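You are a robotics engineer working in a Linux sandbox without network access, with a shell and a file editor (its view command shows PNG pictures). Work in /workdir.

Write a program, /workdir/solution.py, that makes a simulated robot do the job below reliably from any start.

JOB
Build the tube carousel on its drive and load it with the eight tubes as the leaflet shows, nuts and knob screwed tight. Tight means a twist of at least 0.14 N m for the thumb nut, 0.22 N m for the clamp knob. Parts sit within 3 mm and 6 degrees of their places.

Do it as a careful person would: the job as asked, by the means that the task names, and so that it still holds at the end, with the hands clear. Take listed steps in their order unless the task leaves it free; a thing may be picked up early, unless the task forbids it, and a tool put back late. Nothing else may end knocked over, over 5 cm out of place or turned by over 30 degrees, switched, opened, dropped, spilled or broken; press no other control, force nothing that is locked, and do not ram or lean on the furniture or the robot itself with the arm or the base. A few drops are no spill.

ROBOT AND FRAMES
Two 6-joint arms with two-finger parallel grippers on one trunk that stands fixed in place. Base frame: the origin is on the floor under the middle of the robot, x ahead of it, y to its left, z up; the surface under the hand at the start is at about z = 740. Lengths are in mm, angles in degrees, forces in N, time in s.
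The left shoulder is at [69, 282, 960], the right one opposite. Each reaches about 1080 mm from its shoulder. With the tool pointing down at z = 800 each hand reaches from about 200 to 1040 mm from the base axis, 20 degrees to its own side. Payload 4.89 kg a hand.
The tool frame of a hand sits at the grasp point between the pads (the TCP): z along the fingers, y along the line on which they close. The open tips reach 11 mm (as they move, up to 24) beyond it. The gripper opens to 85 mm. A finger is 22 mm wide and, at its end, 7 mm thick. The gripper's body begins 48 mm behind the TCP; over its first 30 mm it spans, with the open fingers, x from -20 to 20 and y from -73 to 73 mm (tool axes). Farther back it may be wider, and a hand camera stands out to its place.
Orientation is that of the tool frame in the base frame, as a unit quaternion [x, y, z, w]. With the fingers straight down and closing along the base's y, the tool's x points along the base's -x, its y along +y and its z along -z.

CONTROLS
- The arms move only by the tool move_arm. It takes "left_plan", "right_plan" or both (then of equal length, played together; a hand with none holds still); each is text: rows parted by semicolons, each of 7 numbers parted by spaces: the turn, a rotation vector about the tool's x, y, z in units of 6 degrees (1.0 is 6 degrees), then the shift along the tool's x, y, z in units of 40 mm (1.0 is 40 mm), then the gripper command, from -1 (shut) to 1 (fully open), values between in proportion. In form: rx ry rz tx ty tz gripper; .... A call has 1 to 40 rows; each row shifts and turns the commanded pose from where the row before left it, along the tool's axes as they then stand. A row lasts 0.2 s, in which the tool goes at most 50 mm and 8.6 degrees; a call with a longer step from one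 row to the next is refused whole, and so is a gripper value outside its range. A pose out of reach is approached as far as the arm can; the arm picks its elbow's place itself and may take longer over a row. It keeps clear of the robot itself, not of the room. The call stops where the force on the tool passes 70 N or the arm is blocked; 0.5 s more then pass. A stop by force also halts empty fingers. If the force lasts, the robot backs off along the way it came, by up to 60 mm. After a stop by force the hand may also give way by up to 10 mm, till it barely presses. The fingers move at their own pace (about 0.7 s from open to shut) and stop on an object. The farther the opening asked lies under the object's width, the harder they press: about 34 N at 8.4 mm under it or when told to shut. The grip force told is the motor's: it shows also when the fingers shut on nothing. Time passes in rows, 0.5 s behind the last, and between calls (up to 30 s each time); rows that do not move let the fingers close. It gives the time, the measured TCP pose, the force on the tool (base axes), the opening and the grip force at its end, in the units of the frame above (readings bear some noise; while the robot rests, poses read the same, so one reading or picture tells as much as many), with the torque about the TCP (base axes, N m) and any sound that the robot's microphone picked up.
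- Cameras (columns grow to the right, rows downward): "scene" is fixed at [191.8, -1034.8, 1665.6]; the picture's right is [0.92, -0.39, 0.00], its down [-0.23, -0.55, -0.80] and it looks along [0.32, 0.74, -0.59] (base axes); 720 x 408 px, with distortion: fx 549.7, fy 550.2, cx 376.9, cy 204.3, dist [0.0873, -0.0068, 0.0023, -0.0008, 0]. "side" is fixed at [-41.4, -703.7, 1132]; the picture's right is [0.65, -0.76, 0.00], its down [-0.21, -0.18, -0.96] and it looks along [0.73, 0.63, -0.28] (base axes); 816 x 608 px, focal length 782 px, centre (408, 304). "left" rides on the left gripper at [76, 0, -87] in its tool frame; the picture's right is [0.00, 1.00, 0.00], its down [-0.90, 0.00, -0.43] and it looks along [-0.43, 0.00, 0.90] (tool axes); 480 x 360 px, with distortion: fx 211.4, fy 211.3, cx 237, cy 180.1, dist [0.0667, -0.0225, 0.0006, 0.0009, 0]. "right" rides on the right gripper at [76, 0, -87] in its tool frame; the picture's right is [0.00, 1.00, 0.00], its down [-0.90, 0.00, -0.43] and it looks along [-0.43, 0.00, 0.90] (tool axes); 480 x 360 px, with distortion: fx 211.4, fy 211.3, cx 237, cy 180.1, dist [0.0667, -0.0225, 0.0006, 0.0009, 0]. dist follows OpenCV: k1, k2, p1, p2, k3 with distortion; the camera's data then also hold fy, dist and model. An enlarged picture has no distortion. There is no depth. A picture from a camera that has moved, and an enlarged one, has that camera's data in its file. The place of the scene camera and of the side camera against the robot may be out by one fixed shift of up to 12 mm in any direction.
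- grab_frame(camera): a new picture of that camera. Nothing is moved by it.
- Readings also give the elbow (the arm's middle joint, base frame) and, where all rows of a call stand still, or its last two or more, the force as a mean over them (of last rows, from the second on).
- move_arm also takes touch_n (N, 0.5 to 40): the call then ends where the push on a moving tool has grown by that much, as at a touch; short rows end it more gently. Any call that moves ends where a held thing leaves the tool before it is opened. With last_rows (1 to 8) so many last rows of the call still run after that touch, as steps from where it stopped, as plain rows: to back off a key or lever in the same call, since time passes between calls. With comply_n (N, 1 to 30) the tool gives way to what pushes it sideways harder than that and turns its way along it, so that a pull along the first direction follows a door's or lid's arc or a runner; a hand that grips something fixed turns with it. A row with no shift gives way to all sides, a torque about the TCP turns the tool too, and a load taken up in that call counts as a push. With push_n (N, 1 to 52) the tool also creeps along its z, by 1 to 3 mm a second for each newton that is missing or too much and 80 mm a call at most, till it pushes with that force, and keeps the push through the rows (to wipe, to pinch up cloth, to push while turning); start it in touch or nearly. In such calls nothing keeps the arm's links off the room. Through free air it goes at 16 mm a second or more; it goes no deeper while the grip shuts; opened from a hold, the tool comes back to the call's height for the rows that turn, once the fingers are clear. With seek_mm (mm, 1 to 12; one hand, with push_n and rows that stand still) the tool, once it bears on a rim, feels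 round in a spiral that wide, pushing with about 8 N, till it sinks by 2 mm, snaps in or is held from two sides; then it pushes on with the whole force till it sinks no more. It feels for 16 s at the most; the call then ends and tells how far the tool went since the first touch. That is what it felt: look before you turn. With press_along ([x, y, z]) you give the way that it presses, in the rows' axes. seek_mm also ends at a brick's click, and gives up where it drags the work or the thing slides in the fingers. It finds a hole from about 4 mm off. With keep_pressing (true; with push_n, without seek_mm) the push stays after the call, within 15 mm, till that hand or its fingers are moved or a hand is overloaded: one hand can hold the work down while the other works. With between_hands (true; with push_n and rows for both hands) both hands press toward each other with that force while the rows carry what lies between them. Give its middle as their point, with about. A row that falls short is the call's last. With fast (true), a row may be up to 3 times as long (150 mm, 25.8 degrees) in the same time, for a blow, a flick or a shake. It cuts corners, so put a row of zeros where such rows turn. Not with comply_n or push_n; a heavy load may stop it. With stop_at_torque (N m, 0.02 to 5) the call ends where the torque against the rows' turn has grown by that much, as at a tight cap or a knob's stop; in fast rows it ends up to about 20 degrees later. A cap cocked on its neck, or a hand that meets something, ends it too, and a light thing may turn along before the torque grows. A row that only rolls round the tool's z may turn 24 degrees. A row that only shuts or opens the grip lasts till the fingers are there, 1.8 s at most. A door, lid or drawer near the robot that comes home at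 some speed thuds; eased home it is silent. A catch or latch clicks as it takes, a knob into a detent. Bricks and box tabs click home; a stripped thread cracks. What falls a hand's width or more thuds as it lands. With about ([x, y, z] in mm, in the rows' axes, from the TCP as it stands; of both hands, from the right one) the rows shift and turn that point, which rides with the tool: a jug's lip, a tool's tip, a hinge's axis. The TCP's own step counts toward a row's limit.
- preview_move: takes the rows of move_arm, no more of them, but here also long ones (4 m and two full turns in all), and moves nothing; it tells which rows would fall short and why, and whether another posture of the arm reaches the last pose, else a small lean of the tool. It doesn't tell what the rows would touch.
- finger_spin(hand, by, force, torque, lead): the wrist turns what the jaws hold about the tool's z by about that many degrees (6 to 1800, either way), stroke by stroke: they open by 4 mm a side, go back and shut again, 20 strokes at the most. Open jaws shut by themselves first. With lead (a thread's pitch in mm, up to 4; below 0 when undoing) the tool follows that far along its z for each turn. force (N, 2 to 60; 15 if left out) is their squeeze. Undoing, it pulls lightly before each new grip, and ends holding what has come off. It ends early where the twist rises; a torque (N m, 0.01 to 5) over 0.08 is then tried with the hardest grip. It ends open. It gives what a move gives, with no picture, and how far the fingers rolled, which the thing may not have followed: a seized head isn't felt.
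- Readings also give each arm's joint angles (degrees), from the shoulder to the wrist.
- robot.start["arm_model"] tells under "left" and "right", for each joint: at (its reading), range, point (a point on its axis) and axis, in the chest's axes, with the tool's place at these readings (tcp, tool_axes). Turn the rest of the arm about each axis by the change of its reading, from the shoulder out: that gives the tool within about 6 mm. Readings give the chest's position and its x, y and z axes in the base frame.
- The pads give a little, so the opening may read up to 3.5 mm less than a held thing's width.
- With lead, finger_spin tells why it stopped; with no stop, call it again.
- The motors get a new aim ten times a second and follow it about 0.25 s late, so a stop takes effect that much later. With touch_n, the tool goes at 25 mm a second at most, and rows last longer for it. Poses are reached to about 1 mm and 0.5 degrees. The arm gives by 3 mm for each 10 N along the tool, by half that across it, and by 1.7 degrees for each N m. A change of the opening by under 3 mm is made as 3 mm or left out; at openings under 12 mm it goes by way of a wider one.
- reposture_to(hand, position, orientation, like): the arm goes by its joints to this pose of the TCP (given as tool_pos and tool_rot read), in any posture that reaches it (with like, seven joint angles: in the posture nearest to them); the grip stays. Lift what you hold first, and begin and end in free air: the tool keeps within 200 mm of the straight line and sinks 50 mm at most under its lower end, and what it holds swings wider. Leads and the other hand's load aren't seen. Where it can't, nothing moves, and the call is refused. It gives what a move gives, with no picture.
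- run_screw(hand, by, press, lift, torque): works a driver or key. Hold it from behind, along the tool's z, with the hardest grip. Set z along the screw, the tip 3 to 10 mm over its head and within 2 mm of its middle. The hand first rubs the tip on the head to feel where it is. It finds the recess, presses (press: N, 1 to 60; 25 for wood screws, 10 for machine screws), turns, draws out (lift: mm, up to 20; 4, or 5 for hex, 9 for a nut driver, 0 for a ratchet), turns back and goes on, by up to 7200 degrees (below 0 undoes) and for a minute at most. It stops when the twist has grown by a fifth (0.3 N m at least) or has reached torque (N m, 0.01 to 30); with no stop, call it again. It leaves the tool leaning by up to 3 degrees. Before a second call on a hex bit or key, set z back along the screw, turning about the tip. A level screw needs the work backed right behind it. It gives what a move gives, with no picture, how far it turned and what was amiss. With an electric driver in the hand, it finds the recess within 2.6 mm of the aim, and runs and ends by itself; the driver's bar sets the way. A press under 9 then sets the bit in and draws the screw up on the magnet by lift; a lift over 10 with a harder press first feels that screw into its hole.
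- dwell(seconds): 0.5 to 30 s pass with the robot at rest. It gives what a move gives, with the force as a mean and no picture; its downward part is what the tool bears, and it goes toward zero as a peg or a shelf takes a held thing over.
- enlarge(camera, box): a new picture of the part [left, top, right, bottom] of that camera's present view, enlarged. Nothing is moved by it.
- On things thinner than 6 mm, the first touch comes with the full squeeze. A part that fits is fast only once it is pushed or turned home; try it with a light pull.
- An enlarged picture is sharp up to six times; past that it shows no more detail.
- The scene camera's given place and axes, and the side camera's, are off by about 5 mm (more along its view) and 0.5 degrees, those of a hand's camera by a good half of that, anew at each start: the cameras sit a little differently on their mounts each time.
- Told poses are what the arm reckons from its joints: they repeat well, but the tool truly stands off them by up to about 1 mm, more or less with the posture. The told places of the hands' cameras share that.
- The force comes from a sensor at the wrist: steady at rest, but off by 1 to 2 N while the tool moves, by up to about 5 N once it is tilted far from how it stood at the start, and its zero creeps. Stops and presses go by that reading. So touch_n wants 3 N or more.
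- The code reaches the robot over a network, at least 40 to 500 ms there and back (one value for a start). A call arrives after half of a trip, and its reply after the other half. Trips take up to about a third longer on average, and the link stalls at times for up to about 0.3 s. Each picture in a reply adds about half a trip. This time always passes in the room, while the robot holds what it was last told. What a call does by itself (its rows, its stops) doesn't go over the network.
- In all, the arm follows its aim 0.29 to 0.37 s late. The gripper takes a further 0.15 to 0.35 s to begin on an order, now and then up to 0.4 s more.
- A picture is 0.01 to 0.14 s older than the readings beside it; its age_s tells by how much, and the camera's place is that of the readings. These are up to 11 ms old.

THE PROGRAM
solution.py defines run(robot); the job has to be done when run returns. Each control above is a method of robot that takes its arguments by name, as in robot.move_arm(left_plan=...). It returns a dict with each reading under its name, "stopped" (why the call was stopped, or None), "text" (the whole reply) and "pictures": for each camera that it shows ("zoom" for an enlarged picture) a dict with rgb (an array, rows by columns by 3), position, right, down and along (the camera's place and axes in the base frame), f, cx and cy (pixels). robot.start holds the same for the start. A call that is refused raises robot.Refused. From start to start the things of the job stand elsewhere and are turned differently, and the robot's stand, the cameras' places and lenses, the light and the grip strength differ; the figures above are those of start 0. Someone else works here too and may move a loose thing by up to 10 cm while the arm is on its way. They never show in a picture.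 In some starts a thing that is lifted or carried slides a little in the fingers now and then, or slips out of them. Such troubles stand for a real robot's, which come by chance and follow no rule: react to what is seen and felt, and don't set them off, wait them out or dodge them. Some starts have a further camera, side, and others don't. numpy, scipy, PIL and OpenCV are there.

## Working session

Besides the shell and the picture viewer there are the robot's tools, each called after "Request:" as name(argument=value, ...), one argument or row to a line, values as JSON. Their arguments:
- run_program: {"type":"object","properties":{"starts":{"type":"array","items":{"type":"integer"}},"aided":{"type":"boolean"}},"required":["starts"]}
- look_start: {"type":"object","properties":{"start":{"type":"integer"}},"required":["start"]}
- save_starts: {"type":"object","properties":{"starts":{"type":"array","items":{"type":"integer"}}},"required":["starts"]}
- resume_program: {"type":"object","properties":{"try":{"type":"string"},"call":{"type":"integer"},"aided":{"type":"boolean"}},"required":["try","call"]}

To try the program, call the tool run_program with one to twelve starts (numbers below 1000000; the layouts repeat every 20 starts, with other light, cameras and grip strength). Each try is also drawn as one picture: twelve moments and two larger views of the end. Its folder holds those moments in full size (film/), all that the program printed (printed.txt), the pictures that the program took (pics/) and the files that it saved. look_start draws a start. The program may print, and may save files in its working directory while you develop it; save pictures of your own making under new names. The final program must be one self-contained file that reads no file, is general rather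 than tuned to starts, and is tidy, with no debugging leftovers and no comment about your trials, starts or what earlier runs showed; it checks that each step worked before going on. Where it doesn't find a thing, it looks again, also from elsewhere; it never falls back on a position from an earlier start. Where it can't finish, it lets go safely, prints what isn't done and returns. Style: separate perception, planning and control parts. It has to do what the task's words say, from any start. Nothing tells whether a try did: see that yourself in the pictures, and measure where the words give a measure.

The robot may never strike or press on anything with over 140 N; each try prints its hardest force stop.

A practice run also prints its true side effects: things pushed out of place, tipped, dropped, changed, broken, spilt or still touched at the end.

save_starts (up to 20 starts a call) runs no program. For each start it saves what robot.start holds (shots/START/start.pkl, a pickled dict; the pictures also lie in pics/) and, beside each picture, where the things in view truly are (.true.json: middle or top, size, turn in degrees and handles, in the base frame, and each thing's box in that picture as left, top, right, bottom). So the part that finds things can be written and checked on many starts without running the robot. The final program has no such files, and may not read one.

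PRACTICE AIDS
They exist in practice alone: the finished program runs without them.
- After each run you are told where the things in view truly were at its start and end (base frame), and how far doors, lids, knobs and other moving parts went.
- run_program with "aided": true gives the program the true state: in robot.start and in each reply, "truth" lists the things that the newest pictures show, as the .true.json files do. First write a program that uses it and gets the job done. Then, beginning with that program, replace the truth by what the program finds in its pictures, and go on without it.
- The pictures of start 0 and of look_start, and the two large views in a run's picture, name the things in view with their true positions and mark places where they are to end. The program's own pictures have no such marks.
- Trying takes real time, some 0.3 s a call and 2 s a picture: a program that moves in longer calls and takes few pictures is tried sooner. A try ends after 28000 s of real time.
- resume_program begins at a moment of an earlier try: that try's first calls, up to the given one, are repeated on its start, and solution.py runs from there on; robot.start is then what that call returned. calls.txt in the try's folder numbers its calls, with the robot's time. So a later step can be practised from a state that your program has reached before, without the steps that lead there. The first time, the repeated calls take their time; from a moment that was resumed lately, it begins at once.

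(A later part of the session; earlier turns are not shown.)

```bash
cd /workdir && cat src/50_job.py dev_tail.py devlib.py t19.py
```

```text
# ======================================================================================
# THE JOB
# ======================================================================================

SPARE_ROUNDS = 12           # for each step of the leaflet, beyond one for each part


class Job:
    def __init__(self, robot):
        self.bench = Bench()
        self.hands = {side: Hand(robot, side, self.bench) for side in SIDES}
        self.scout = Scout(self.hands, self.bench)

    def carry_out(self):
        self.scout.take_stock()
        for kind in STEPS:
            if kind.period:
                self.clear_footprint()
            for _ in range(len(STEPS[kind]) + SPARE_ROUNDS):
                if self.bench.due is kind:
                    self.attempt(self.advance, kind)
            if self.bench.due is kind:
                raise Impasse(f"the {kind.name} doesn't get fitted")

    def attempt(self, action, *arguments):
        try:
            action(*arguments)
        except Setback as trouble:
            print(f"Setback: {trouble}.")
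            self.regroup()

    def regroup(self):
        """Gets the hand empty and clear, and finds out how things lie now."""
        hand = self.scout.active
        self.empty(hand)
        with suppress(Setback):
            hand.travel(hand.pose, WIDE_OPEN)
            self.scout.measure_carousel(hand)
            self.scout.scan(hand)
        if not self.bench.complete():
            self.scout.scan_from(hand.side, self.bench.drive.local(hand.pose.p)[:2])
        self.scout.search(self.bench.complete)

    def empty(self, hand):
        """Takes the hand up out of where it is, and has it set down what it still holds."""
        for _ in range(3):
            with suppress(Setback):
                if not hand.load:
                    hand.set_jaws(max(hand.asked, hand.opening + 8))
                hand.feel((way_out(hand.side, hand.pose, min(hand.pose.p[2] + 70, 980), not hand.load), 5), force=20)
                berth = hand.load and plan_unloading(self.bench, hand.side, Part(hand.load.kind, hand.held_pose),
                                                     hand.load.pose.inverse())
                if berth:
                    self.set_down(hand, berth)
            if not hand.load:
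                return
        raise Impasse(f"the {hand.load.kind.name} can't be set down")

    def clear_footprint(self):
        """Moves aside the parts that the next disc would overhang."""
        tried = []
        while len(tried) < SPARE_ROUNDS:
            part = next((part for part in awkward_parts(self.bench) if part not in tried), None)
            if part is None:
                return
            tried.append(part)
            plan = plan_rearrangement(self.bench, part)
            if plan:
                self.attempt(self.transfer, plan)

    def advance(self, kind):
        """Takes one part of the kind a step nearer to being fitted; those that were found last go first."""
        bench = self.bench
        self.scout.search(lambda: bench.stock(kind))
        parts = bench.stock(kind)[::-1]
        if not parts:
            raise Impasse(f"no {kind.name} is to be seen")
        for part in parts:
            if bench.spot_under(part) is not None:
                return self.finish(self.scout.active, part, bench.spot_under(part))
        plan = plan_advance(bench, parts)
        if plan is None:
            raise Impasse(f"the {kind.name} can't be got at")
        return self.transfer(plan)

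    def transfer(self, plan):
        hand = self.scout.engage(plan.side)
        self.pick(hand, plan)
        if plan.berth.spot is None:
            self.set_down(hand, plan.berth)
        else:
            self.finish(hand, self.put(hand, plan.berth), plan.berth.spot)

    def inspect(self, hand, part):
        """Makes sure from close by where a loose part is, and how it lies."""
        if not self.scout.sight(hand, part, 8, afresh=bool(part.kind.thread) or not part.standing):
            self.bench.loose.remove(part)
            raise Setback(f"the {part.kind.name} isn't where it was thought to be")

    def pick(self, hand, plan):
        part, kind = plan.part, plan.part.kind
        hand.travel((plan.frame @ plan.grip).shifted(plan.lift), kind.grip_width + JAW_PLAY)
        self.inspect(hand, part)
        part.pose = min(part.frames(), key=lambda frame: np.linalg.norm(frame.turn_to(plan.frame)))
        if np.linalg.norm(part.pose.turn_to(plan.frame)) > 18:
            raise Setback(f"the {kind.name} lies otherwise than was thought")
        tool = part.pose @ plan.grip
        touched = hand.feel((tool.shifted(0.85 * plan.lift), 5), (tool.shifted(0.1 * plan.lift), 5), (tool, 2))
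        if touched and np.linalg.norm(hand.pose.p - tool.p) > 8:
            raise Setback(f"the fingers met something on their way to the {kind.name}")
        hand.grip(kind, kind.squeeze)
        if part.standing:
            self.scout.sight(hand, part, 3)
        self.bench.loose.remove(part)
        hand.load = Part(kind, hand.pose.inverse() @ part.pose)
        if hand.feel((hand.pose.shifted(plan.lift * (1 if kind in TUBES else 0.5)), 5), force=25):
            hand.release()
            raise Setback(f"the {kind.name} doesn't come free")

    def let_go(self, hand, berth):
        """Opens the fingers, enters the part as lying in the berth, and takes the hand up from it."""
        part = Part(hand.load.kind, berth.pose)
        hand.release()
        self.bench.loose.append(part)
        hand.move(hand.pose.shifted(max(berth.entry + HOVER - berth.pose.p[2], 45) * Z))
        return part

    def set_down(self, hand, berth):
        """Lowers the held part onto the table by touch, and looks how it has come to rest."""
        grip = hand.load.pose.inverse()
        hand.travel(berth.at(berth.entry + HOVER) @ grip)
        hand.feel((berth.at(berth.entry - 3) @ grip, 2), force=5)
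        self.inspect(hand, self.let_go(hand, berth))

    def put(self, hand, berth):
        """Brings the held part to its berth on the carousel and lets it go there."""
        kind = hand.load.kind
        hand.travel(berth.at(berth.entry + HOVER) @ hand.load.pose.inverse())
        for twist in (0, 0, 1.2, -1.2) if kind.period else (0, 0, 0):
            self.scout.sight_load(hand)
            self.scout.measure_carousel(hand)
            berth = berth.within(self.bench.carousel, kind)
            if self.lower(hand, replace(berth, pose=berth.pose @ Pose(R=turn(Z, twist)))):
                return self.let_go(hand, berth)
            hand.feel((hand.pose.shifted((berth.entry + HOVER - hand.held_pose.p[2]) * Z), 5), force=25)
        raise Setback(f"the {kind.name} doesn't go into its place")

    def lower(self, hand, berth):
        """Lowers the held part by touch, and tells whether it got all the way down."""
        kind, grip, rest = hand.load.kind, hand.load.pose.inverse(), berth.pose.p[2]
        end = rest if kind.glide else rest - 3
        legs = [(berth.entry - 3, 2), *[(rest + 4, 5)] * int(rest + 4 < berth.entry - 3), (end, 1.5)]

        def sink(line):
            hand.feel(*((line.at(level) @ grip, step) for level, step in legs if level < hand.held_pose.p[2]))
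            return hand.held_pose.p[2] < rest + kind.snag / 2

        hand.move(berth.at(berth.entry + 5) @ grip)
        if sink(berth):
            return True
        blocked_at = hand.held_pose.p[2]
        hand.seek()
        return hand.held_pose.p[2] < blocked_at - 1.5 and sink(replace(berth, pose=hand.held_pose))

    def finish(self, hand, part, spot):
        if part.kind.thread:
            self.screw_down(hand, part, self.bench.seat(part.kind, spot).p[2])
        self.confirm(hand, part, spot)

    def screw_down(self, hand, part, seat):
        """Takes the nut or knob afresh, right on its axis, spins it down to the level of its seat and tightens it."""
        kind = part.kind
        to_go = float(np.clip(part.pose.p[2] - seat, 0, kind.thread))
        level = seat + to_go + kind.grip_level + kind.grip_depth
        above = Pose(at_height(part.pose.p, level + 30), pointing_down())
        hand.travel(Pose(above.p, pointing_down(Arm(hand.side, above).bearing + STROKE / 2)),
                    kind.grip_width + JAW_PLAY)
        if not self.scout.sight(hand, part, 3):
            self.bench.loose.remove(part)
            raise Setback(f"the {kind.name} didn't stay on its thread")
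        centre = at_height(part.pose.p, level)
        hand.feel((Pose(centre, hand.pose.R), 4))
        hand.spin_down(kind, centre, int((360 * to_go / kind.pitch - 200) / STROKE))
        hand.roll(Arm(hand.side, hand.pose).roll)
        tight = hand.tighten(kind)
        part.pose = Pose(at_height(part.pose.p, seat), part.pose.R)
        hand.move(hand.pose.shifted(45 * Z))
        if not tight:
            raise Setback(f"the {kind.name} doesn't get tight")

    def confirm(self, hand, part, spot):
        """Checks by eye, from further sides if need be, that the part is on its seat, and enters it as fitted."""
        bench, kind = self.bench, part.kind
        above = at_height(part.pose.p, TABLE + max(kind.seat + kind.height, SHAFT_TOP) + 70)
        found = None
        for yaw in (None, 50, -50):
            if yaw:
                hand.travel(Pose(above, pointing_down(yaw)), WIDE_OPEN)
            self.scout.measure_carousel(hand)
            found = self.scout.find_on_post(hand, kind, spot, 0.45, part) or found
            if found:
                part.pose, seat = found.pose, bench.seat(kind, spot)
                if flat_distance(part.pose.p, seat.p) < 3 and abs(part.pose.p[2] - seat.p[2]) < 4:
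                    part.pose = Pose(at_height(part.pose.p, seat.p[2]), part.pose.R)
                    return bench.enter_as_fitted(part, spot)
        if not found:
            bench.loose.remove(part)
        raise Setback(f"the {kind.name} doesn't sit in its place")

    def stand_down(self):
        """Lets go safely, and takes both hands clear."""
        for hand in self.hands.values():
            with suppress(Setback, Impasse):
                if hand.load:
                    self.empty(hand)
                hand.wait_aside()

    def undone(self):
        return ", ".join(f"{len(spots)} x {kind.name}" for kind, spots in self.bench.open_spots.items() if spots)


def run(robot):
    job = Job(robot)
    try:
        job.carry_out()
        print("The carousel is built, tightened and loaded.")
    except (Setback, Impasse, robot.Refused) as trouble:
        print(f"Stopped: {trouble}. Not fitted: {job.undone()}.")
    job.stand_down()


# ---------------- development tracer ----------------
import pickle as _pk, time as _time, traceback as _tb, os as _os
np.set_printoptions(precision=2, suppress=True, linewidth=200)
_T = {'n': 0, 'clock': 0.0, 'file': None, 'log': [], 'k': 0, 'cpu': 0}
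def _tr(*a):
    _T['file'].write('%d %.0f ' % (_T['n'], _T['clock']) + ' '.join(str(x) for x in a) + '\n'); _T['file'].flush()
class _Rec:
    def __init__(s, robot): s._r = robot; s.start = robot.start; s.Refused = robot.Refused
    def __getattr__(s, name):
        f = getattr(s._r, name)
        def call(**kw):
            r = f(**kw); _T['n'] += 1; _T['clock'] = r.get('clock', _T['clock'])
            rec = {k: v for k, v in r.items() if k != 'pictures'}
            rec['pictures'] = {c: {**{k: v for k, v in p.items() if k != 'rgb'}, 'jpg': cv2.imencode('.jpg', np.asarray(p['rgb']), [1, 97])[1]} for c, p in (r.get('pictures') or {}).items()}
            _T['log'].append((name, kw, rec))
            if name not in ('enlarge', 'grab_frame'):
                h = kw.get('hand') or ('left' if 'left_plan' in kw else 'right')
                known = ('tool_pos', 'tool_rot', 'force', 'ft_torque', 'width', 'joint', 'elbow', 'chest', 'clock', 'truth')
                extra = [l[:200] for l in r['text'].split('\n') if l and not any(k in l.split(':')[0] for k in known)]
                R = Rotation.from_quat(r[h + '_tool_rot']).as_matrix()
                _tr('   ', name[:4], h[0], len(kw.get(h + '_plan', '').split(';')), {k: v for k, v in kw.items() if 'plan' not in k and k not in ('hand', 'press_along')} or '', r[h + '_tool_pos'], 'q6', r[h + '_joint angles'][-1], 'tilt %.0f' % angle_between(R[:, 2], -Z), 'F', r[h + '_force'], 'w', r[h + '_width'], r[h + '_finger_force'], extra or '')
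            return r
        return call
def _overlay(view, shape, s, tag):
    im = view.rgb[:, :, ::-1].copy(); o = shape(s.pose.local(view.camera.p)).placed(s.pose)
    for u, ok in zip(view.project(o.points), view.sees(o.points)):
        if np.all(np.abs(u) < 5000): cv2.circle(im, tuple(int(round(a * 16)) for a in u), 12, (0, 255, 0) if ok else (0, 0, 255), -1, cv2.LINE_AA, 4)
    cv2.putText(im, '%d %s q%.2f v%.2f' % (_T['n'], tag, s.quality, s.visible), (4, 14), 0, .5, (0, 255, 255), 1)
    _T['log'].append(('overlay', (_T['n'], tag), cv2.imencode('.jpg', im, [1, 88])[1]))
_locate, _in_grip, _part_shape, _calibrate, _plan = locate, locate_in_grip, part_shape, calibrate, plan_transfer
def part_shape(kind):
    f = _part_shape(kind); f.kind = kind; return f
def locate(view, shape, guess, reach, turns=None):
    s = _locate(view, shape, guess, reach, turns); kind = getattr(shape, 'kind', None); tag = kind.name if kind else shape.__name__
    if shape is not screw_shape: _tr('  locate', tag, s.pose.p, 'moved', (s.pose.p - guess.p)[:2], 'yaw %.2f q%.2f v%.2f' % (s.pose.yaw, s.quality, s.visible), 'col %.2f' % colour_share(view, kind, s.pose) if kind else '')
    _overlay(view, shape, s, tag); return s
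def locate_in_grip(view, kind, guess):
    s = _in_grip(view, kind, guess)
    _tr('  in grip', kind.name, 'shift', s.pose.p - guess.p, 'turn', guess.turn_to(s.pose), 'in tool', view.tool.local(s.pose.p), 'q%.2f v%.2f' % (s.quality, s.visible))
    _overlay(view, part_shape(kind), s, 'grip ' + kind.name); return s
_leaning, _on_post, _recognise = locate_leaning, locate_on_post, recognise
def locate_leaning(view, kind, guesses, reach):
    s = _leaning(view, kind, guesses, reach); p = Part(kind, s.pose)
    _tr('  leaning', kind.name, p.body, 'lean %.0f az %.0f q%.2f v%.2f col %.2f' % (p.lean, bearing(s.pose.axis), s.quality, s.visible, colour_share(view, kind, s.pose)))
    _overlay(view, part_shape(kind), s, 'lean ' + kind.name); return s
def locate_on_post(view, kind, lowest, span):
    s = _on_post(view, kind, lowest, span)
    _tr('  on post', kind.name, s.pose.p - lowest.p, 'yaw %.2f q%.2f v%.2f col %.2f' % (s.pose.yaw, s.quality, s.visible, colour_share(view, kind, s.pose)))
    _overlay(view, part_shape(kind), s, 'post ' + kind.name); return s
def recognise(view, spot, kinds):
    p = _recognise(view, spot, kinds); _tr('  RECOGNISED', kinds[0].colour, spot.round(), p and (p.kind.name, p.body, 'lean %.0f' % p.lean)); return p
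def calibrate(screws, drive):
    m, d, e = _calibrate(screws, drive); _tr('  calibrate', len(screws), CAMERA.local(m.p), CAMERA.turn_to(m), d.p, 'yaw %.2f err %.3f' % (d.yaw, e)); return m, d, e
def plan_transfer(part, berths, solids):
    t = _time.process_time(); p = _plan(part, berths, solids)
    _tr(' plan', part.kind.name, part.pose.p, 'lean %.0f' % part.lean, p and (p.side, 'tilt %.0f>%.0f' % (angle_between((p.frame @ p.grip).axis, -Z), angle_between((p.berth.pose @ p.grip).axis, -Z)), p.lift, 'cost %.0f' % p.cost, p.berth.pose.p, 'lean %.0f' % p.berth.pose.pitch), '%.1fs' % (_time.process_time() - t)); return p
def _wrap(cls, name):
    f = getattr(cls, name)
    def g(self, *a, **k):
        _tr(name.upper(), *[x.name if isinstance(x, Kind) else x.kind.name if isinstance(x, Part) else x.pose.p if isinstance(x, Berth) else '' for x in a])
        try: return f(self, *a, **k)
        except Setback as e:
            if not getattr(e, 'told', 0): _tr('SETBACK', e); e.told = 1
            raise
    setattr(cls, name, g)
for _c, _n in ((Job, 'advance'), (Job, 'pick'), (Job, 'put'), (Job, 'lower'), (Job, 'screw_down'), (Job, 'confirm'), (Job, 'regroup'), (Job, 'set_down'), (Job, 'empty'), (Scout, 'scan'), (Scout, 'take_stock'), (Scout, 'search'), (Hand, 'seek')): _wrap(_c, _n)
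_travel = Hand.travel
def _trav(self, goal, opening=None):
    try: return _travel(self, goal, opening)
    except Setback as e:
        _tr('SETBACK', e); e.told = 1; raise
Hand.travel = _trav
_run = run
def run(robot):
    _T['file'] = open('trace.txt', 'w'); t0 = _time.time()
    try: _run(_Rec(robot))
    except Exception: _tr(_tb.format_exc()); raise
    finally:
        _tr('END real %.0f cpu %.0f' % (_time.time() - t0, _time.process_time()))
        _pk.dump(({k: v for k, v in robot.start.items()}, _T['log']), open('rec.pkl', 'wb'))
import pickle, glob, json, time
for _f in sorted(glob.glob('/workdir/src/*.py')): exec(compile(open(_f).read(),_f,'exec'))
from mont import mont
np.set_printoptions(precision=2,suppress=True,linewidth=200)
MOUNT=Pose([76.2,0,-86.6],Rotation.from_matrix(np.array([[0,1,0],[-0.9026,0,-0.4305],[-0.4305,0,0.9026]]).T).as_matrix())
def tool_of(x):
    p=x[3]; R=np.array([p['right'],p['down'],p['along']]).T; U,_,Vt=np.linalg.svd(R); return Pose(p['position'],U@Vt)@MOUNT.inverse()
def draw(v,o,scale=1,im=None,col=(0,255,0)):
    if im is None: im=cv2.resize(v.rgb[:,:,::-1],None,fx=scale,fy=scale,interpolation=cv2.INTER_CUBIC)
    for u in (v.project(o.points)+0.5)*scale-0.5:
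        if np.all(np.abs(u)<5000): cv2.circle(im,tuple(int(round(a*16)) for a in u),10,col,-1,cv2.LINE_AA,4)
    return im
def show(v,shape,pose,scale=1,im=None,col=(0,255,0)): return draw(v,shape(pose.local(v.camera.p)).placed(pose),scale,im,col)
def survey_log(s): return pickle.load(open(f'/workdir/runs/{"012" if s<10 else "013"}_start{s}/log.pkl','rb'))
def grid(im,step=40,scale=1):
    im=im.copy()
    for x in range(0,int(im.shape[1]/scale),step): cv2.line(im,(int(x*scale),0),(int(x*scale),8),(0,0,255)); cv2.putText(im,str(x),(int(x*scale),18),0,.35,(0,0,255))
    for y in range(0,int(im.shape[0]/scale),step): cv2.line(im,(0,int(y*scale)),(8,int(y*scale)),(0,0,255)); cv2.putText(im,str(y),(8,int(y*scale)+4),0,.35,(0,0,255))
    return im
def truth(s):
    T={}
    for f in glob.glob(f'/workdir/shots/{s%20}/pics/*.true.json'):
        j=json.load(open(f))
        for t in (j['things'] if isinstance(j,dict) else j): T[(t['name'],*t['centre'])]=t
    return list(T.values())
CAL={'left':MOUNT.nudged([.66,-1.07,1.1,.16,.12,.18]),'right':MOUNT.nudged([1.49,-1.14,-1.,0.2,0.19,0.06])}
def wire(v,solids,scale=1,im=None,col=(0,255,0)):
    if im is None: im=cv2.resize(v.rgb[:,:,::-1],None,fx=scale,fy=scale,interpolation=cv2.INTER_CUBIC)
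    for s in solids:
        h=cv2.convexHull(np.clip((v.project(s.hull())+.5)*scale,-20000,20000).astype(np.int32)); cv2.polylines(im,[h],True,col,1)
    return im
def oldlog(run): return pickle.load(open(f'/workdir/runs/{run}/log.pkl','rb'))
import sys
def views(s):
    L=survey_log(s); W={}
    for x in L: W.setdefault(x[1],table_colour(x[3]['rgb']))
    return {(x[1],x[0]):View(x[3],tool_of(x),MOUNT,W[x[1]]) for x in L}
KN={'thrust ring':RING,'lower disc':LOWER_DISC,'spacer':SPACER,'upper disc':UPPER_DISC,'thumb nut':NUT,'clamp knob':KNOB,'blue-capped broth tube':BLUE_TUBE,'cream-capped saline tube':CREAM_TUBE}
def true_bench(s):
    b=Bench(); TT=truth(s)
    T=np.mean([t['centre'] for t in TT if 'tube' in t['name']],0); T[2]=740
    b.rack=Pose(T); b.drive=b.carousel=Pose(T-(165,235,0))
    b.leaflet=upright(*pickle.load(open('/workdir/leaf.pkl','rb'))[s%20])
    b.loose=[Part(KN[t['name']],upright([*t['centre'][:2],t['foot_top_z'][0]],t['yaw'])) for t in TT if t['name'] in KN]
    return b
class rec:
    def __init__(s,run):
        s.start,s.log=pickle.load(open(f'/workdir/runs/{run}/rec.pkl','rb')); s.C=[None]+[e for e in s.log if e[0]!='overlay']
        s.cal=next((e[2] for e in s.log if e[0]=='overlay' and e[1][1]=='cal'),None)
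        s.samples=[e[2] for e in s.log if e[0]=='overlay' and e[1][1]=='sample']
        s.mount={}; s.white={}
        for e in s.C[1:]:
            if e[0]=='enlarge' and e[1]['camera'] not in s.white: s.white[e[1]['camera']]=table_colour(cv2.imdecode(e[2]['pictures']['zoom']['jpg'],1))
        import re
        L=[l for l in open(f'/workdir/runs/{run}/trace.txt') if ' calibrate ' in l]
        for side,l in zip(('left','right'),L):
            a=[np.array(x.split(),float) for x in re.findall(r'\[([^\]]*)\]',l)]; s.mount[side]=CAMERA.nudged(np.r_[a[0],a[1]])
            if side=='left': s.drive=upright(a[2],float(l.split('yaw')[1].split()[0]))
    def view(s,n,solids=()):
        e=s.C[n]; side=e[1]['camera']; p=dict(e[2]['pictures']['zoom']); p['rgb']=cv2.imdecode(p['jpg'],1)
        axes=Rotation.from_matrix(np.array([p[k] for k in ('right','down','along')]).T).as_matrix()
        tool=Pose(p['position'],axes)@CAMERA.inverse()
        w=next((x[2][side+'_width'] for x in s.C[n:0:-1] if side+'_width' in x[2]),85)
        v=View(p,tool,s.mount[side],s.white[side],list(solids)+[x.placed(tool) for x in gripper_solids(w)]); v.opening=w
        return v
import sys; argv=sys.argv[1:]; sys.argv=sys.argv[:1]+['a','b']
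exec(open('t11.py').read().replace("__name__=='__main__'","0"))
rng=np.random.default_rng(int(argv[0])); N=int(argv[1]); near=len(argv)>2
cases=[(NUT,49),(NUT,90),(NUT,180),(SPACER,90),(BLUE_TUBE,90),(KNOB,180),(KNOB,90),(NUT,0)]
for i in range(N):
    kind,lean=cases[i%len(cases)]; s=int(rng.integers(20)); b=true_bench(s)
    for k in list(STEPS)[:list(STEPS).index(kind)]:
        b.loose=[p for p in b.loose if p.kind is not k]
        for spot in list(b.open_spots[k]):
            p=Part(k,b.seat(k,spot)); b.loose.append(p); b.enter_as_fitted(p,spot)
    b.loose=[p for p in b.loose if p.kind is not kind or kind in TUBES]
    while 1:
        R=leaning(rng.uniform(0,360),lean); c=b.drive.p+(heading(rng.uniform(0,360))*rng.uniform(80,115) if near else np.r_[rng.uniform(-300,200),rng.uniform(-400,400),0])
        part=Part(kind,Pose(at_height(c-R[:,2]*kind.height/2,TABLE+kind.depth(R)),R))
        if min(x.distance(part.hull(5)).min() for x in b.solids())>0.2: break
    b.loose.append(part); print('case',i,'start',s,kind.name,lean,(c-b.drive.p)[:2].round(),'az %.0f'%bearing(R[:,2]),'gap %.0f'%min(x.distance(part.hull(5)).min() for x in b.solids(part))); at={}
    n0=len(b.open_spots[kind])
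    for _ in range(5):
        if len(b.open_spots[kind])<n0: break
        t=time.time(); P=plan_advance(b,[b.loose[-1]])
        if P is None: print('   NONE %.1fs'%(time.time()-t)); break
        if P.berth.spot is not None and P.cost<80: break
        print('   %.1fs'%(time.time()-t),end=''); sim(b,P,at,True)
```

```bash
cd /workdir && cat src/20_shapes.py t11.py
```

```text
# ======================================================================================
# PERCEPTION: how the things look, and where they are
# ======================================================================================

COLOURS = {                             # range of hue, least saturation, change toward a grey background
    "red": ((-18, 10), 0.40, unit([-2, 1, 1])),
    "orange": ((10, 30), 0.42, unit([-1, 0, 1])),
    "brass": ((31, 68), 0.22, unit([-2, -1, 3])),
    "cream": ((26, 66), 0.13, ANY),
    "teal": ((165, 208), 0.28, unit([2, -1, -1])),
    "blue": ((208, 242), 0.32, unit([2, 1, -3])),
}
TUBE_PROFILE = ((9.15, 84.3, 99.6), (8.0, 0.5, 78.3))
PROFILES = {                            # radius and levels of a round part's coloured body, and of what is below it
    RING: ((21.9, 0.6, 11.8),), SPACER: ((9.0, 0.5, 39.6),), NUT: ((10.6, 4.2, 14.0), (6.9, 0.1, 4.0)),
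    KNOB: ((19.5, 9.6, 22.0), (14.0, 0.3, 8.0)), BLUE_TUBE: TUBE_PROFILE, CREAM_TUBE: TUBE_PROFILE}
BORES = {RING: (9.0, 9.0), SPACER: (4.0, 4.0), NUT: (3.7, 3.3), KNOB: (4.5, 0.0)}       # below and above


def table_colour(rgb):
    """The table's colour in a picture whose upper middle shows little else."""
    rows, columns = rgb.shape[:2]
    return np.median(rgb[rows // 9:rows // 2, columns // 4:3 * columns // 4].reshape(-1, 3), 0)


def has_colour(rgb, colour):
    """Which of these balanced pixels (rows by columns by 3) are of the colour."""
    hue, saturation, value = np.moveaxis(cv2.cvtColor(rgb, cv2.COLOR_RGB2HSV), -1, 0)
    if colour in ("black", "grey"):
        return (saturation < 0.3) & ((value < 0.62) == (colour == "black"))
    (low, high), least, _ = COLOURS[colour]
    return ((hue - low) % 360 <= high - low) & (saturation > least) & (value > 0.25)


def part_shape(kind):
    """The function that gives a part's outline as seen from a point, both in the part's frame."""
    def round_part(eye):
        body, *below = PROFILES[kind]
        pieces = [barrel(eye, *body, COLOURS[kind.colour][2]), *(barrel(eye, *b, count=32) for b in below)]
        for bore, level in zip(BORES.get(kind, ()), (0, kind.height)):
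            if bore:
                pieces.append(circle(level * Z, bore, ANY, 14))
        outline = joined(*pieces)
        hidden = [cylinder(*piece).grown(-0.45).blocks(eye, outline.points) for piece in PROFILES[kind]]
        return outline.only(~np.any(hidden, 0))

    def lower_disc(eye):
        return joined(rims(eye, (0, 0), 90, 0.5, 7.7, BRIGHTER, 72), circle(48 * Z, 15.6, DARKER, 32),
                      polygon(at_height((0, 0), 48) + 8.84 * heading([45, 135, 225, 315]), BRIGHTER, 5),
                      *(circle(p + 8 * Z, 9.5, ANY, 14) for p in POCKETS),
                      *(flanks(eye, s, 3, 53, 62, DARKER, 5) for s in STUDS))

    def upper_disc(eye):
        return joined(rims(eye, (0, 0), 90, 0.3, 3.7, ANY, 72), circle(22 * Z, 15.7), circle(22 * Z, 4.6),
                      *(rims(eye, p, 8.5, 0, 3, ANY, 18) for p in POCKETS),
                      *(rims(eye, s, 3.7, 0, 3, ANY, 8) for s in STUDS))

    return {LOWER_DISC: lower_disc, UPPER_DISC: upper_disc}.get(kind, round_part)


def drive_shape(eye):
    return joined(rims(eye, (0, 0), 55.5, 26, 30, COLOURS["teal"][2], 48),
                  polygon([(-70, -75, 7), (70, -75, 7), (70, 75, 7), (-70, 75, 7)]),
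                  polygon([(-103, 0, 9), (-66.6, 14, 9), (-66.6, -14, 9)], COLOURS["brass"][2]))


def screw_shape(eye):
    return joined(circle(0 * Z, 2.0, BRIGHTER), circle(0 * Z, 4.1))


def rack_shape(eye):
    return joined(polygon([(-44, -98, 35), (44, -98, 35), (44, 98, 35), (-44, 98, 35)]),
                  *(silhouette(eye, 9.15, 86, 104, ANY, p, 14) for p in RACK_PLACES))


def leaflet_shape(eye):
    return polygon([(0, -210, 0), (303, -210, 0), (303, 210, 0), (0, 210, 0)], DARKER, 40).placed(LEAFLET_SHEET)


@dataclass
class Sighting:
    pose: Pose
    quality: float          # the share of its visible outline that lies on edges
    visible: float          # the share of its outline that is in sight
    points: int = 0         # how many points of the outline are in sight

    def holds(self, quality, visible=0.5):
        return self.quality >= quality and self.visible >= visible

    @property
    def evidence(self):
        return (self.quality - 0.4) * self.points


def best_guesses(view, shape, guesses, reach, directions=(X, Y)):
    """Each guess shifted, within reach along the directions, to where the shape agrees best; the best first."""
    step = max(1.2 * float(view.pixel_size(guesses[0].p)), 0.4, reach / 24)
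    ticks = step * np.arange(-np.ceil(reach / step), np.ceil(reach / step) + 1)
    shifts = np.stack(np.meshgrid(*[ticks] * len(directions)), -1).reshape(-1, len(directions)) @ directions
    outlines = (shape(guess.local(view.camera.p)).placed(guess) for guess in guesses)
    scores = np.array([agreement(view, outline, shifts) for outline in outlines])
    return [guesses[i].shifted(shifts[scores[i].argmax()]) for i in np.argsort(-scores.max(1))]


def refine(view, shape, guess, firmness, frame=None, reach=2.0):
    """Fits the shape from a guess. firmness maps the free ones among the shifts (0 to 2) and the turns
    (3 to 5) of the frame, by default an upright one at the guess, to how firmly each is tied to the guess."""
    frame = frame or Pose(guess.p)
    in_frame, free = frame.inverse() @ guess, np.eye(6)[list(firmness)]
    outline = shape(guess.local(view.camera.p))
    visible = view.sees(guess.apply(outline.points))
    if visible.sum() < 10:
        return Sighting(guess, 0.0, visible.mean())
    finest = max(0.5, 1.5 * float(view.pixel_size(guess.p)))
    pose, quality = fit_edges(view, outline.only(visible), lambda p: frame.nudged(p @ free) @ in_frame,
                              list(firmness.values()), np.geomspace(max(reach, finest), finest, 5))
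    return Sighting(pose, quality, visible.mean(), visible.sum())


def locate(view, shape, guess, reach, turns=None):
    """Finds the shape within reach of the guess at the same level; with turns, also turned by any of them."""
    guesses = [Pose(guess.p, turn(Z, angle) @ guess.R) for angle in ((0,) if turns is None else turns)]
    rough = best_guesses(view, shape, guesses, reach)[0]
    return refine(view, shape, rough, {0: 0, 1: 0} if turns is None else {0: 0, 1: 0, 5: 0})


def locate_leaning(view, kind, guesses, reach):
    """Finds a round part that lies or leans much as one of the guesses does, and on the same ground."""
    shape, body, sightings = part_shape(kind), kind.solids[0].pose.p, []
    coarse = view.coarser(1.4 if kind in TUBES else 0.9, guesses[0].p)
    for pose in best_guesses(coarse, shape, guesses, reach)[:10]:
        ground = pose.p[2] - kind.depth(pose.R)
        for near in (3.0, 1.5, 1.0):
            sighting = refine(view, shape, pose, {0: 0, 1: 0, 2: 2, 3: 0.03, 4: 0.03, 5: 0.03},
                              Pose(pose.apply(body)), near)
            axes, ray = sighting.pose.R, sighting.pose.apply(body) - view.camera.p
            if abs(axes[2, 2]) < 0.12:
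                axes = leaning(bearing(axes[:, 2]), 90)
            level = ground + kind.depth(axes) + axes[2] @ body
            pose = Pose(view.camera.p + ray * (level - view.camera.p[2]) / ray[2] - axes @ body, axes)
        sightings.append(replace(sighting, pose=pose))
    return max(sightings, key=lambda sighting: sighting.evidence)


def track(view, part, reach):
    """Finds a part within reach of where it was, lying much as it did."""
    kind, pivot = part.kind, Pose(part.body)
    if kind.period or not 12 < part.lean < 168:
        return locate(view, part_shape(kind), part.pose, reach, (-6, -3, 0, 3, 6) if kind.period else None)
    guesses = [upright(pivot.p, angle) @ pivot.inverse() @ part.pose for angle in (-8, 0, 8)]
    return locate_leaning(view, kind, guesses, reach)


def locate_on_post(view, kind, lowest, span):
    """Finds an upright part that sits about at the pose lowest, or up to span above it."""
    shape = part_shape(kind)
    turns = (-4, -2, 0, 2, 4) if kind.period else (0,)
    guesses = [Pose(lowest.p + rise * Z, turn(Z, angle) @ lowest.R)
               for rise in np.arange(0, span + 2, 3) for angle in turns]
    rough = best_guesses(view, shape, guesses, 1.5)[0]
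    return refine(view, shape, rough, {0: 0.5, 1: 0.5, 2: 0.02, 5: 0.05})


def locate_in_grip(view, kind, guess):
    """Finds a held part. It may have slid straight down; only if that doesn't explain the picture has it
    also shifted sideways or swung about the line on which the pads close."""
    shape = part_shape(kind)
    rough = best_guesses(view, shape, [guess.shifted(-7 * Z)], 13, [Z])[0]
    slid = refine(view, shape, rough, {0: 2, 1: 2, 2: 0.02, 5: 0.05}, reach=3)
    if slid.quality > 0.45:
        return slid
    grip = Pose(guess.apply(kind.grip_level * Z), view.tool.R)
    swings = [grip.nudged([0, 0, 0, 0, angle, 0]) @ grip.inverse() @ guess for angle in range(-18, 19, 3)]
    rough = best_guesses(view.coarser(0.6, grip.p), shape, swings, 7, view.tool.R.T[::2])[0]
    swung = refine(view, shape, rough, {0: 0.25, 1: 1, 2: 0.15, 3: 0.5, 4: 0.1, 5: 0.15}, grip, reach=3)
    return swung if swung.quality > slid.quality + 0.2 else slid


def colour_share(view, kind, pose):
    """The share of a part's body that shows its colour."""
    if kind.period:
        rings = [(radius, kind.floor) for radius in (45, 70)]
    else:
        radius, low, high = PROFILES[kind][0]
        rings = [(0.72 * radius, level) for level in (low + 2, high - 1)]
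    points = pose.apply(np.concatenate([circle(level * Z, radius, count=12).points for radius, level in rings]))
    colours = view.sample(view.smooth, view.project(points))
    glare = (kind.colour == "brass") & (colours[:, 0] > 0.97 * view.smooth.max()) & (colours[:, 0] > 1.25)
    matches = (has_colour(colours[None], kind.colour)[0] | glare)[view.sees(points)]
    return matches.mean() if len(matches) else 0.0


def blobs(view, colour, level, least_area):
    """Where patches of the colour that belong to nothing known would be if they lay at this level; the
    largest first (areas in mm2)."""
    mask = has_colour(view.smooth, colour)
    mask[mask] = view.has_bare_backdrop(np.argwhere(mask)[:, ::-1])
    _, _, stats, centres = cv2.connectedComponentsWithStats(mask.astype(np.uint8))
    points = view.on_level(centres[1:], level)
    areas = stats[1:, cv2.CC_STAT_AREA] * view.pixel_size(points) ** 2
    return [points[i] for i in np.argsort(-areas)
            if areas[i] > least_area and flat_distance(points[i], view.camera.p) < 600]


def disc_spots(view):
    """Where on the table the rim of a disc may show, the likeliest first."""
    pixels = np.stack(np.meshgrid(*(np.arange(20, n - 20, 1.5) for n in view.size)), -1).reshape(-1, 2)
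    centres = view.on_level(pixels, TABLE + 3)
    centres = centres[view.sees(centres)]
    middle = view.on_level(view.centre, TABLE + 3)
    scores = agreement(view, circle(middle, 90, ANY, 36), centres - middle) / 36
    spots = []
    while len(spots) < 3 and scores.max(initial=0) > 0.25:
        spots.append(centres[scores.argmax()])
        scores[np.linalg.norm(centres - spots[-1], axis=1) < 90] = 0
    rim = circle(0 * Z, 90, ANY, 48)
    return [spot for spot in spots if refine(view, lambda eye: rim, Pose(spot), {0: 0, 1: 0}, reach=4).holds(0.35)]


def candidates(view, kinds):
    """Groups of kinds that look alike from afar, each with the places in line with which one of them may be."""
    discs = [kind for kind in kinds if kind.period]
    if discs:
        yield discs, disc_spots(view)
    for colour in dict.fromkeys(kind.colour for kind in kinds if not kind.period):
        yield [kind for kind in STEPS if kind.colour == colour], blobs(view, colour, TABLE + 10, 50)


def attitudes(kind):
    """A spread of axes, other than upright ones, in which a round part may come to rest."""
    pitches = [90] if kind in TUBES else np.arange(22.5, 91 if kind.reversible else 180, 22.5)
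    girth = 2 * np.pi * max(kind.radius, kind.height / 2)
    return [leaning(yaw, pitch) for pitch in pitches
            for yaw in np.linspace(0, 360, int(girth * np.sin(np.radians(pitch)) / 3.4), endpoint=False)]


def resting_poses(view, kind, spot, attitudes):
    """The poses in which a round part rests on something with the middle of its body in line with the spot."""
    pixel, poses = view.project(spot), []
    grounds = [(None, TABLE)] + [(solid, solid.top) for solid in view.solids if solid.bears]
    for axes in attitudes:
        body = axes @ kind.solids[0].pose.p
        rise = kind.depth(axes) + body[2]
        for ground, level in grounds:
            point = view.on_level(pixel, level + rise)
            if (ground is None or ground.distance(at_height(point, level)) < 2) and view.sees(point[None])[0]:
                poses.append(Pose(point - body, axes))
    return poses


def is_part(view, kind, sighting):
    return sighting.holds(0.35, 0.3) and colour_share(view, kind, sighting.pose) > 0.5


def sightings_near(view, spot, kind):
    """The ways in which a part of the kind fits what shows in line with the spot."""
    shape = part_shape(kind)
    if kind.period:
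        return [locate(view, shape, Pose(at_height(spot, TABLE)), 6, np.arange(0, kind.period, 3.0))]
    level = [turn(Y, pitch) for pitch in ((0, 180) if kind.thread else (0,))]
    found = [locate(view, shape, pose, 12) for pose in resting_poses(view, kind, spot, level)]
    if not any(sighting.holds(0.75) for sighting in found):
        guesses = resting_poses(view, kind, spot, attitudes(kind))
        tilted = guesses and locate_leaning(view, kind, guesses, 5)
        if tilted and abs(tilted.pose.axis[2]) < 0.97:
            found.append(replace(tilted, quality=tilted.quality - 0.08))
    return found


def recognise(view, spot, kinds):
    """The part, of one of these kinds, that shows in line with the spot, or None."""
    if not kinds[0].period:
        patches = [p for p in blobs(view, kinds[0].colour, spot[2], 50) if flat_distance(p, spot) < 25]
        spot = patches[0] if patches else spot
    found = [(sighting.evidence, Part(kind, sighting.pose))
             for kind in kinds for sighting in sightings_near(view, spot, kind)
             if is_part(view, kind, sighting) and sighting.holds(0.35 if kind.period else 0.45, 0.6)]
    return max(found, key=lambda entry: entry[0])[1] if found else None


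def find_drive(view):
    sightings = [locate(view, drive_shape, Pose(at_height(p, TABLE)), 12, np.arange(0, 360, 6.0))
                 for p in blobs(view, "teal", TABLE + 28, 3000)[:3]]
    return max(sightings, key=lambda s: s.quality * s.visible, default=None)


def find_rack(view):
    guesses = [Pose(at_height(p - place, TABLE)) for p in blobs(view, "blue", TABLE + 95, 120)[:6]
               for place in RACK_PLACES]
    if not guesses:
        return None
    return locate(view, rack_shape, best_guesses(view, rack_shape, guesses, 8)[0], 3, np.arange(-6, 7, 2.0))


def find_leaflet(view, drive):
    """The leaflet stands behind the drive and faces the robot."""
    guesses = [upright(drive.p + (170, y, 0), yaw) for y in (-280, -180, -80) for yaw in np.arange(-12, 13, 1.5)]
    rough = best_guesses(view, leaflet_shape, guesses, 70)[0]
    return refine(view, leaflet_shape, rough, {0: 0, 1: 0, 5: 0}, reach=6)


def calibrate(screws, drive):
    """The camera's place on the tool and the drive's pose that best explain where the drive's screws showed.

    screws lists, for each sighting, the view, the screw's number and where the view seemed to show it.
    """
    nominal = screws[0][0].tool.inverse() @ screws[0][0].camera

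    def unpack(p):
        return nominal.nudged(p[:6]), drive.nudged([p[6], p[7], 0, 0, 0, p[8]])

    def misses(p):
        mount, pose = unpack(p)
        errors = []
        for view, number, point in screws:
            seen, expected = view.camera.local(point), (view.tool @ mount).local(pose.apply(SCREWS[number]))
            errors.append(expected[:2] - seen[:2] * expected[2] / seen[2])
        return np.concatenate([*errors, 0.2 * p[:6] / (2, 2, 2, 0.25, 0.25, 0.25)])

    result = least_squares(misses, np.zeros(9), loss="soft_l1", f_scale=0.3)
    return (*unpack(result.x), float(np.median(np.abs(result.fun[:-6]))))


exec(open('devlib.py').read())
WAIT={s:Pose(WAITING[s],pointing_down()) for s in SIDES}
def sim(b,P,at,verbose=False):
    """routes for a plan; updates the bench"""
    part,kind=P.part,P.part.kind; t=time.time()
    tool=P.frame@P.grip; r1=route(Body(P.side,kind.grip_width+12,b.solids()),at.get(P.side,WAIT[P.side]),tool.shifted(P.lift))
    end=P.berth.at(P.berth.entry+HOVER)@P.grip; old=part.pose.p; lean=part.lean; b.loose.remove(part)
    r2=low_route(Body(P.side,kind.grip_width,b.solids(),Part(kind,P.grip.inverse())),tool.shifted(P.lift*(1 if kind in TUBES else .5)),end)
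    at.clear(); at[P.side]=end.shifted(25*Z*(P.berth.spot is None))
    tilt=angle_between(tool.axis,-Z)
    if verbose or tilt>36 or P.cost>90 or r1 is None or r2 is None or len(r1)>3 or len(r2)>6 or P.berth.spot is None:
        print('  ',kind.name,old[:2].round(),'lean %.0f>%.0f'%(lean,P.berth.pose.pitch),'table' if P.berth.spot is None else '',P.side,'tilt %.0f>%.0f roll %.0f>%.0f cost %.0f'%(tilt,angle_between(end.axis,-Z),Arm(P.side,tool).roll,Arm(P.side,end).roll,P.cost),P.lift.round(),[r and [int(w.p[2]) for w in r] for r in (r1,r2)],'%.1fs'%(time.time()-t))
    new=Part(kind,P.berth.pose); b.loose.append(new)
    if P.berth.spot is not None: new.pose=b.seat(kind,P.berth.spot); b.enter_as_fitted(new,P.berth.spot)
    return r1 is not None and r2 is not None
if __name__=='__main__':
  for s in map(int,sys.argv[1:]):
    b=true_bench(s); print('start',s); at={}; t=time.time()
    for kind in STEPS:
        if kind.period:
            for part in list(awkward_parts(b)): sim(b,plan_rearrangement(b,part),at)
        while b.due is kind:
            if not b.stock(kind):
                b.loose.append(Part(kind,Pose((0,0,0)))); p=b.loose[-1]; p.pose=b.seat(kind,b.open_spots[kind][0]); b.enter_as_fitted(p,b.open_spots[kind][0]); continue
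            P=plan_advance(b,b.stock(kind)[::-1])
            if P is None: print('NONE',kind.name); sys.exit()
            sim(b,P,at,len(sys.argv)==2)
    print('  total %.0f s'%(time.time()-t))
```

```bash
cd /workdir && cat src/10_edges.py
```

```text
# ======================================================================================
# PERCEPTION: pictures, and fitting outlines of known shape to their edges
# ======================================================================================

ANY = np.zeros(3)                       # colour changes expected when stepping outward over an edge
BRIGHTER = unit([1, 1, 1])
DARKER = -BRIGHTER


class View:
    """An undistorted picture from a hand camera, balanced so that the table is a grey of brightness 1,
    with the solids that may hide what is looked for."""

    def __init__(self, picture, tool, mount, white, solids=()):
        self.rgb = np.asarray(picture["rgb"])
        self.f = float(picture["f"])
        self.centre = np.array([picture["cx"], picture["cy"]], float) - 0.5
        self.tool, self.camera, self.solids = tool, tool @ mount, solids
        self.balanced = np.minimum(self.rgb / np.asarray(white, float), 255 / max(white)).astype(np.float32)
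        self.prepare()

    def prepare(self):
        self.size = np.array(self.balanced.shape[1::-1])
        self.smooth = cv2.GaussianBlur(self.balanced, (0, 0), 0.9)
        self.grad = [cv2.Sobel(self.smooth, cv2.CV_32F, *d, ksize=3) / 8 for d in ((1, 0), (0, 1))]
        power = (self.grad[0] ** 2 + self.grad[1] ** 2).sum(2)
        self.noise = max(float(np.sqrt(np.median(power))), 0.003)

    def coarser(self, pixel_size, point):
        """The same view with pixels that measure at least so much at the point."""
        view, scale = copy(self), min(float(self.pixel_size(point)) / pixel_size, 1.0)
        view.f, view.centre = self.f * scale, (self.centre + 0.5) * scale - 0.5
        view.balanced = cv2.resize(self.balanced, None, fx=scale, fy=scale, interpolation=cv2.INTER_AREA)
        view.prepare()
        return view

    def project(self, points):
        q = self.camera.local(points)
        return q[..., :2] / np.maximum(q[..., 2:], 1.0) * self.f + self.centre

    def pixel_size(self, points):
        return np.maximum(self.camera.local(points)[..., 2], 1.0) / self.f

    def on_level(self, pixels, z):
        q = (np.asarray(pixels, float) - self.centre) / self.f
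        ray = np.concatenate([q, np.ones_like(q[..., :1])], -1) @ self.camera.R.T
        return self.camera.p + ray * (z - self.camera.p[2]) / np.minimum(ray[..., 2:], -1e-3)

    def shows(self, pixels):
        return np.all((pixels >= 3) & (pixels <= self.size - 4), -1)

    def sees(self, points):
        seen = self.shows(self.project(points))
        for solid in self.solids:
            seen &= ~solid.blocks(self.camera.p, points)
        return seen

    def has_bare_backdrop(self, pixels):
        """Which of the pixels show, as far as is known, the table or another surface that things can lie on."""
        ends = self.on_level(pixels, TABLE)
        nearest = {False: np.ones(len(ends)), True: np.ones(len(ends))}
        for solid in self.solids:
            entry = (solid if solid.bears else solid.grown(2.5)).entry(self.camera.p, ends)
            nearest[solid.bears] = np.minimum(nearest[solid.bears], entry)
        return nearest[True] <= nearest[False]

    @staticmethod
    def sample(image, pixels):
        flat = np.asarray(pixels, np.float32).reshape(-1, 2)
        padded = np.zeros((-(-len(flat) // 1024) * 1024, 2), np.float32)
        padded[:len(flat)] = flat
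        values = cv2.remap(image, padded.reshape(-1, 1024, 2), None, cv2.INTER_LINEAR,
                           borderMode=cv2.BORDER_REPLICATE)
        return values.reshape(len(padded), -1)[:len(flat)].reshape(np.shape(pixels)[:-1] + image.shape[2:])


class Outline:
    """Points on a model's edges, each with its outward and its running direction and its colour change."""

    def __init__(self, points, outward, along, change):
        self.points = np.asarray(points, float)
        self.outward, self.along, self.change = (
            np.broadcast_to(np.asarray(v, float), self.points.shape) for v in (outward, along, change))

    def placed(self, pose):
        return Outline(pose.apply(self.points), self.outward @ pose.R.T, self.along @ pose.R.T, self.change)

    def only(self, keep):
        return Outline(self.points[keep], self.outward[keep], self.along[keep], self.change[keep])


def joined(*outlines):
    return Outline(*(np.concatenate([getattr(o, name) for o in outlines])
                     for name in ("points", "outward", "along", "change")))


def circle(centre, radius, change=ANY, count=24):
    angles = 360 * (np.arange(count) + 0.5) / count
    return Outline(centre + radius * heading(angles), heading(angles), heading(angles + 90), change)


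def line(start, end, outward, change=ANY, count=12):
    share = (np.arange(count)[:, None] + 0.5) / count
    start, end = np.asarray(start, float), np.asarray(end, float)
    return Outline(start + share * (end - start), outward, unit(end - start), change)


def polygon(corners, change=ANY, count=12):
    corners = np.asarray(corners, float)
    return joined(*(line(a, b, unit((a + b) / 2 - corners.mean(0)), change, count)
                    for a, b in zip(corners, np.roll(corners, 1, 0))))


def rims(eye, centre, radius, near, far, change=ANY, count=24):
    """A circle whose side facing the point eye lies at the level near, and the rest at the level far."""
    rim = circle(at_height(centre, 0), radius, change, count)
    rim.points[:, 2] = np.where(((eye - rim.points) * rim.outward).sum(1) > 0, near, far)
    return rim


def flanks(eye, centre, radius, low, high, change=ANY, count=8):
    """The two lines that bound an upright cylinder as it is seen from the point eye."""
    spread = np.degrees(np.arccos(min(radius / max(flat_distance(eye, centre), 1e-6), 1.0)))
    sides = [heading(bearing(eye - at_height(centre, 0)) + s * spread) for s in (-1, 1)]
    return joined(*(line(at_height(centre, low) + radius * s, at_height(centre, high) + radius * s, s, change,
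                         count) for s in sides))


def near_rim(eye, centre, radius, level, near=True, change=ANY, count=40):
    """The part of an upright cylinder's rim that lies on the side facing the point eye, or else the rest."""
    rim = circle(at_height(centre, level), radius, change, count)
    return rim.only((((eye - rim.points) * rim.outward).sum(1) > 0) == near)


def silhouette(eye, radius, low, high, change=ANY, centre=(0, 0), count=40):
    """All that bounds an upright cylinder as it is seen from the point eye."""
    arcs = [near_rim(eye, centre, radius, level, not face_seen, change, count)
            for level, face_seen in ((low, eye[2] < low), (high, eye[2] > high))]
    seen_length = (high - low) * flat_distance(eye, centre) / np.linalg.norm(eye - at_height(centre, high))
    points = int(min(seen_length / (6.3 * radius), 0.4) * count)
    return joined(*arcs, flanks(eye, centre, radius, low, high, change, points))


def barrel(eye, radius, low, high, change=ANY, count=40):
    """An upright cylinder's silhouette, and the edge between its side and the end face that shows."""
    return joined(silhouette(eye, radius, low, high, change, count=count),
                  *(near_rim(eye, (0, 0), radius - 0.2, level, count=count // 2)
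                    for level, face_seen in ((low, eye[2] < low), (high, eye[2] > high)) if face_seen))


def image_normals(view, outline):
    """Pixels of the outline, and the unit normals there that point outward in the picture."""
    pixels = view.project(outline.points)
    run = unit(view.project(outline.points + 0.1 * outline.along) - pixels)
    normal = np.stack([run[:, 1], -run[:, 0]], 1)
    out = view.project(outline.points + 0.1 * outline.outward) - pixels
    return pixels, normal * np.where((normal * out).sum(1) < 0, -1, 1)[:, None]


def edge_slopes(view, pixels, normal, change):
    """The expected colour change across and along edges at these pixels; where none is expected any counts."""
    gx, gy = (view.sample(g, pixels) for g in view.grad)
    nx, ny = normal[..., :1], normal[..., 1:]
    across, lengthwise = gx * nx + gy * ny, gx * ny - gy * nx
    expected = np.any(change != 0, -1)
    return (np.where(expected, (across * change).sum(-1), np.linalg.norm(across, axis=-1)),
            np.where(expected, np.abs((lengthwise * change).sum(-1)), np.linalg.norm(lengthwise, axis=-1)))


def agreement(view, outline, shifts):
    """For each shift of the outline, about how many of its points have an edge running along them."""
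    _, normal = image_normals(view, outline)
    pixels = view.project(outline.points + shifts[:, None])
    across, lengthwise = edge_slopes(view, pixels, normal, outline.change)
    power = across ** 2 + lengthwise ** 2 + (4 * view.noise) ** 2
    return (view.shows(pixels) * (across * np.abs(across) - lengthwise ** 2) / power).sum(1)


def find_edges(view, outline, reach):
    """For each point the pixel of the best edge within reach (mm), its normal, and whether there is one."""
    pixels, normal = image_normals(view, outline)
    span = np.maximum(reach / view.pixel_size(outline.points), 2.0)
    ticks = np.linspace(-1, 1, 33)
    probes = pixels[:, None] + (span[:, None] * ticks)[..., None] * normal[:, None]
    response, lengthwise = edge_slopes(view, probes, normal[:, None], outline.change[:, None])
    mid = response[:, 1:-1]
    peak = (mid >= response[:, :-2]) & (mid > response[:, 2:]) & (mid > 2 * view.noise)
    peak &= lengthwise[:, 1:-1] < 0.7 * mid
    merit = peak * np.sqrt(np.maximum(mid, 0)) * np.exp(-ticks[1:-1] ** 2)
    rows, best = np.arange(len(pixels)), merit.argmax(1) + 1
    before, at, after = (response[rows, best + k] for k in (-1, 0, 1))
    vertex = np.clip(0.5 * (before - after) / np.minimum(before - 2 * at + after, -1e-9), -1, 1)
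    found = pixels + normal * (span * (ticks[best] + vertex * (ticks[1] - ticks[0])))[:, None]
    return found, normal, (merit.max(1) > 0) & view.shows(found)


def fit_edges(view, outline, place, firmness, reaches):
    """Adjusts parameters, each tied to zero by its firmness, until the outline at place(parameters) lies on
    the picture's edges. Returns the pose and the share of the outline that has an edge right there."""
    params, tie = np.zeros(len(firmness)), np.diag(np.square(firmness) + 1e-6)
    for reach in reaches:
        placed = outline.placed(place(params))
        found, normal, valid = find_edges(view, placed, reach)
        if valid.sum() < 10:
            return place(params), 0.0
        scale = view.pixel_size(placed.points)

        def misses(p):
            return (scale * ((view.project(place(p).apply(outline.points)) - found) * normal).sum(1))[valid]

        miss = misses(params)
        slope = np.stack([(misses(params + 0.01 * e) - miss) / 0.01 for e in np.eye(len(params))], 1)
        step = np.zeros(len(params))
        for width in reach * np.array([1, 0.6, 0.4, 0.3, 0.3]):
            weight = 1 / (1 + ((miss + slope @ step) / width) ** 2) ** 2
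            step = -np.linalg.solve(slope.T @ (weight[:, None] * slope) + tie,
                                    slope.T @ (weight * miss) + tie @ params)
        params = params + step
    on_edge = np.abs(misses(params)) < 0.3 + 0.6 * scale[valid]
    return place(params), on_edge.sum() / len(valid)
```

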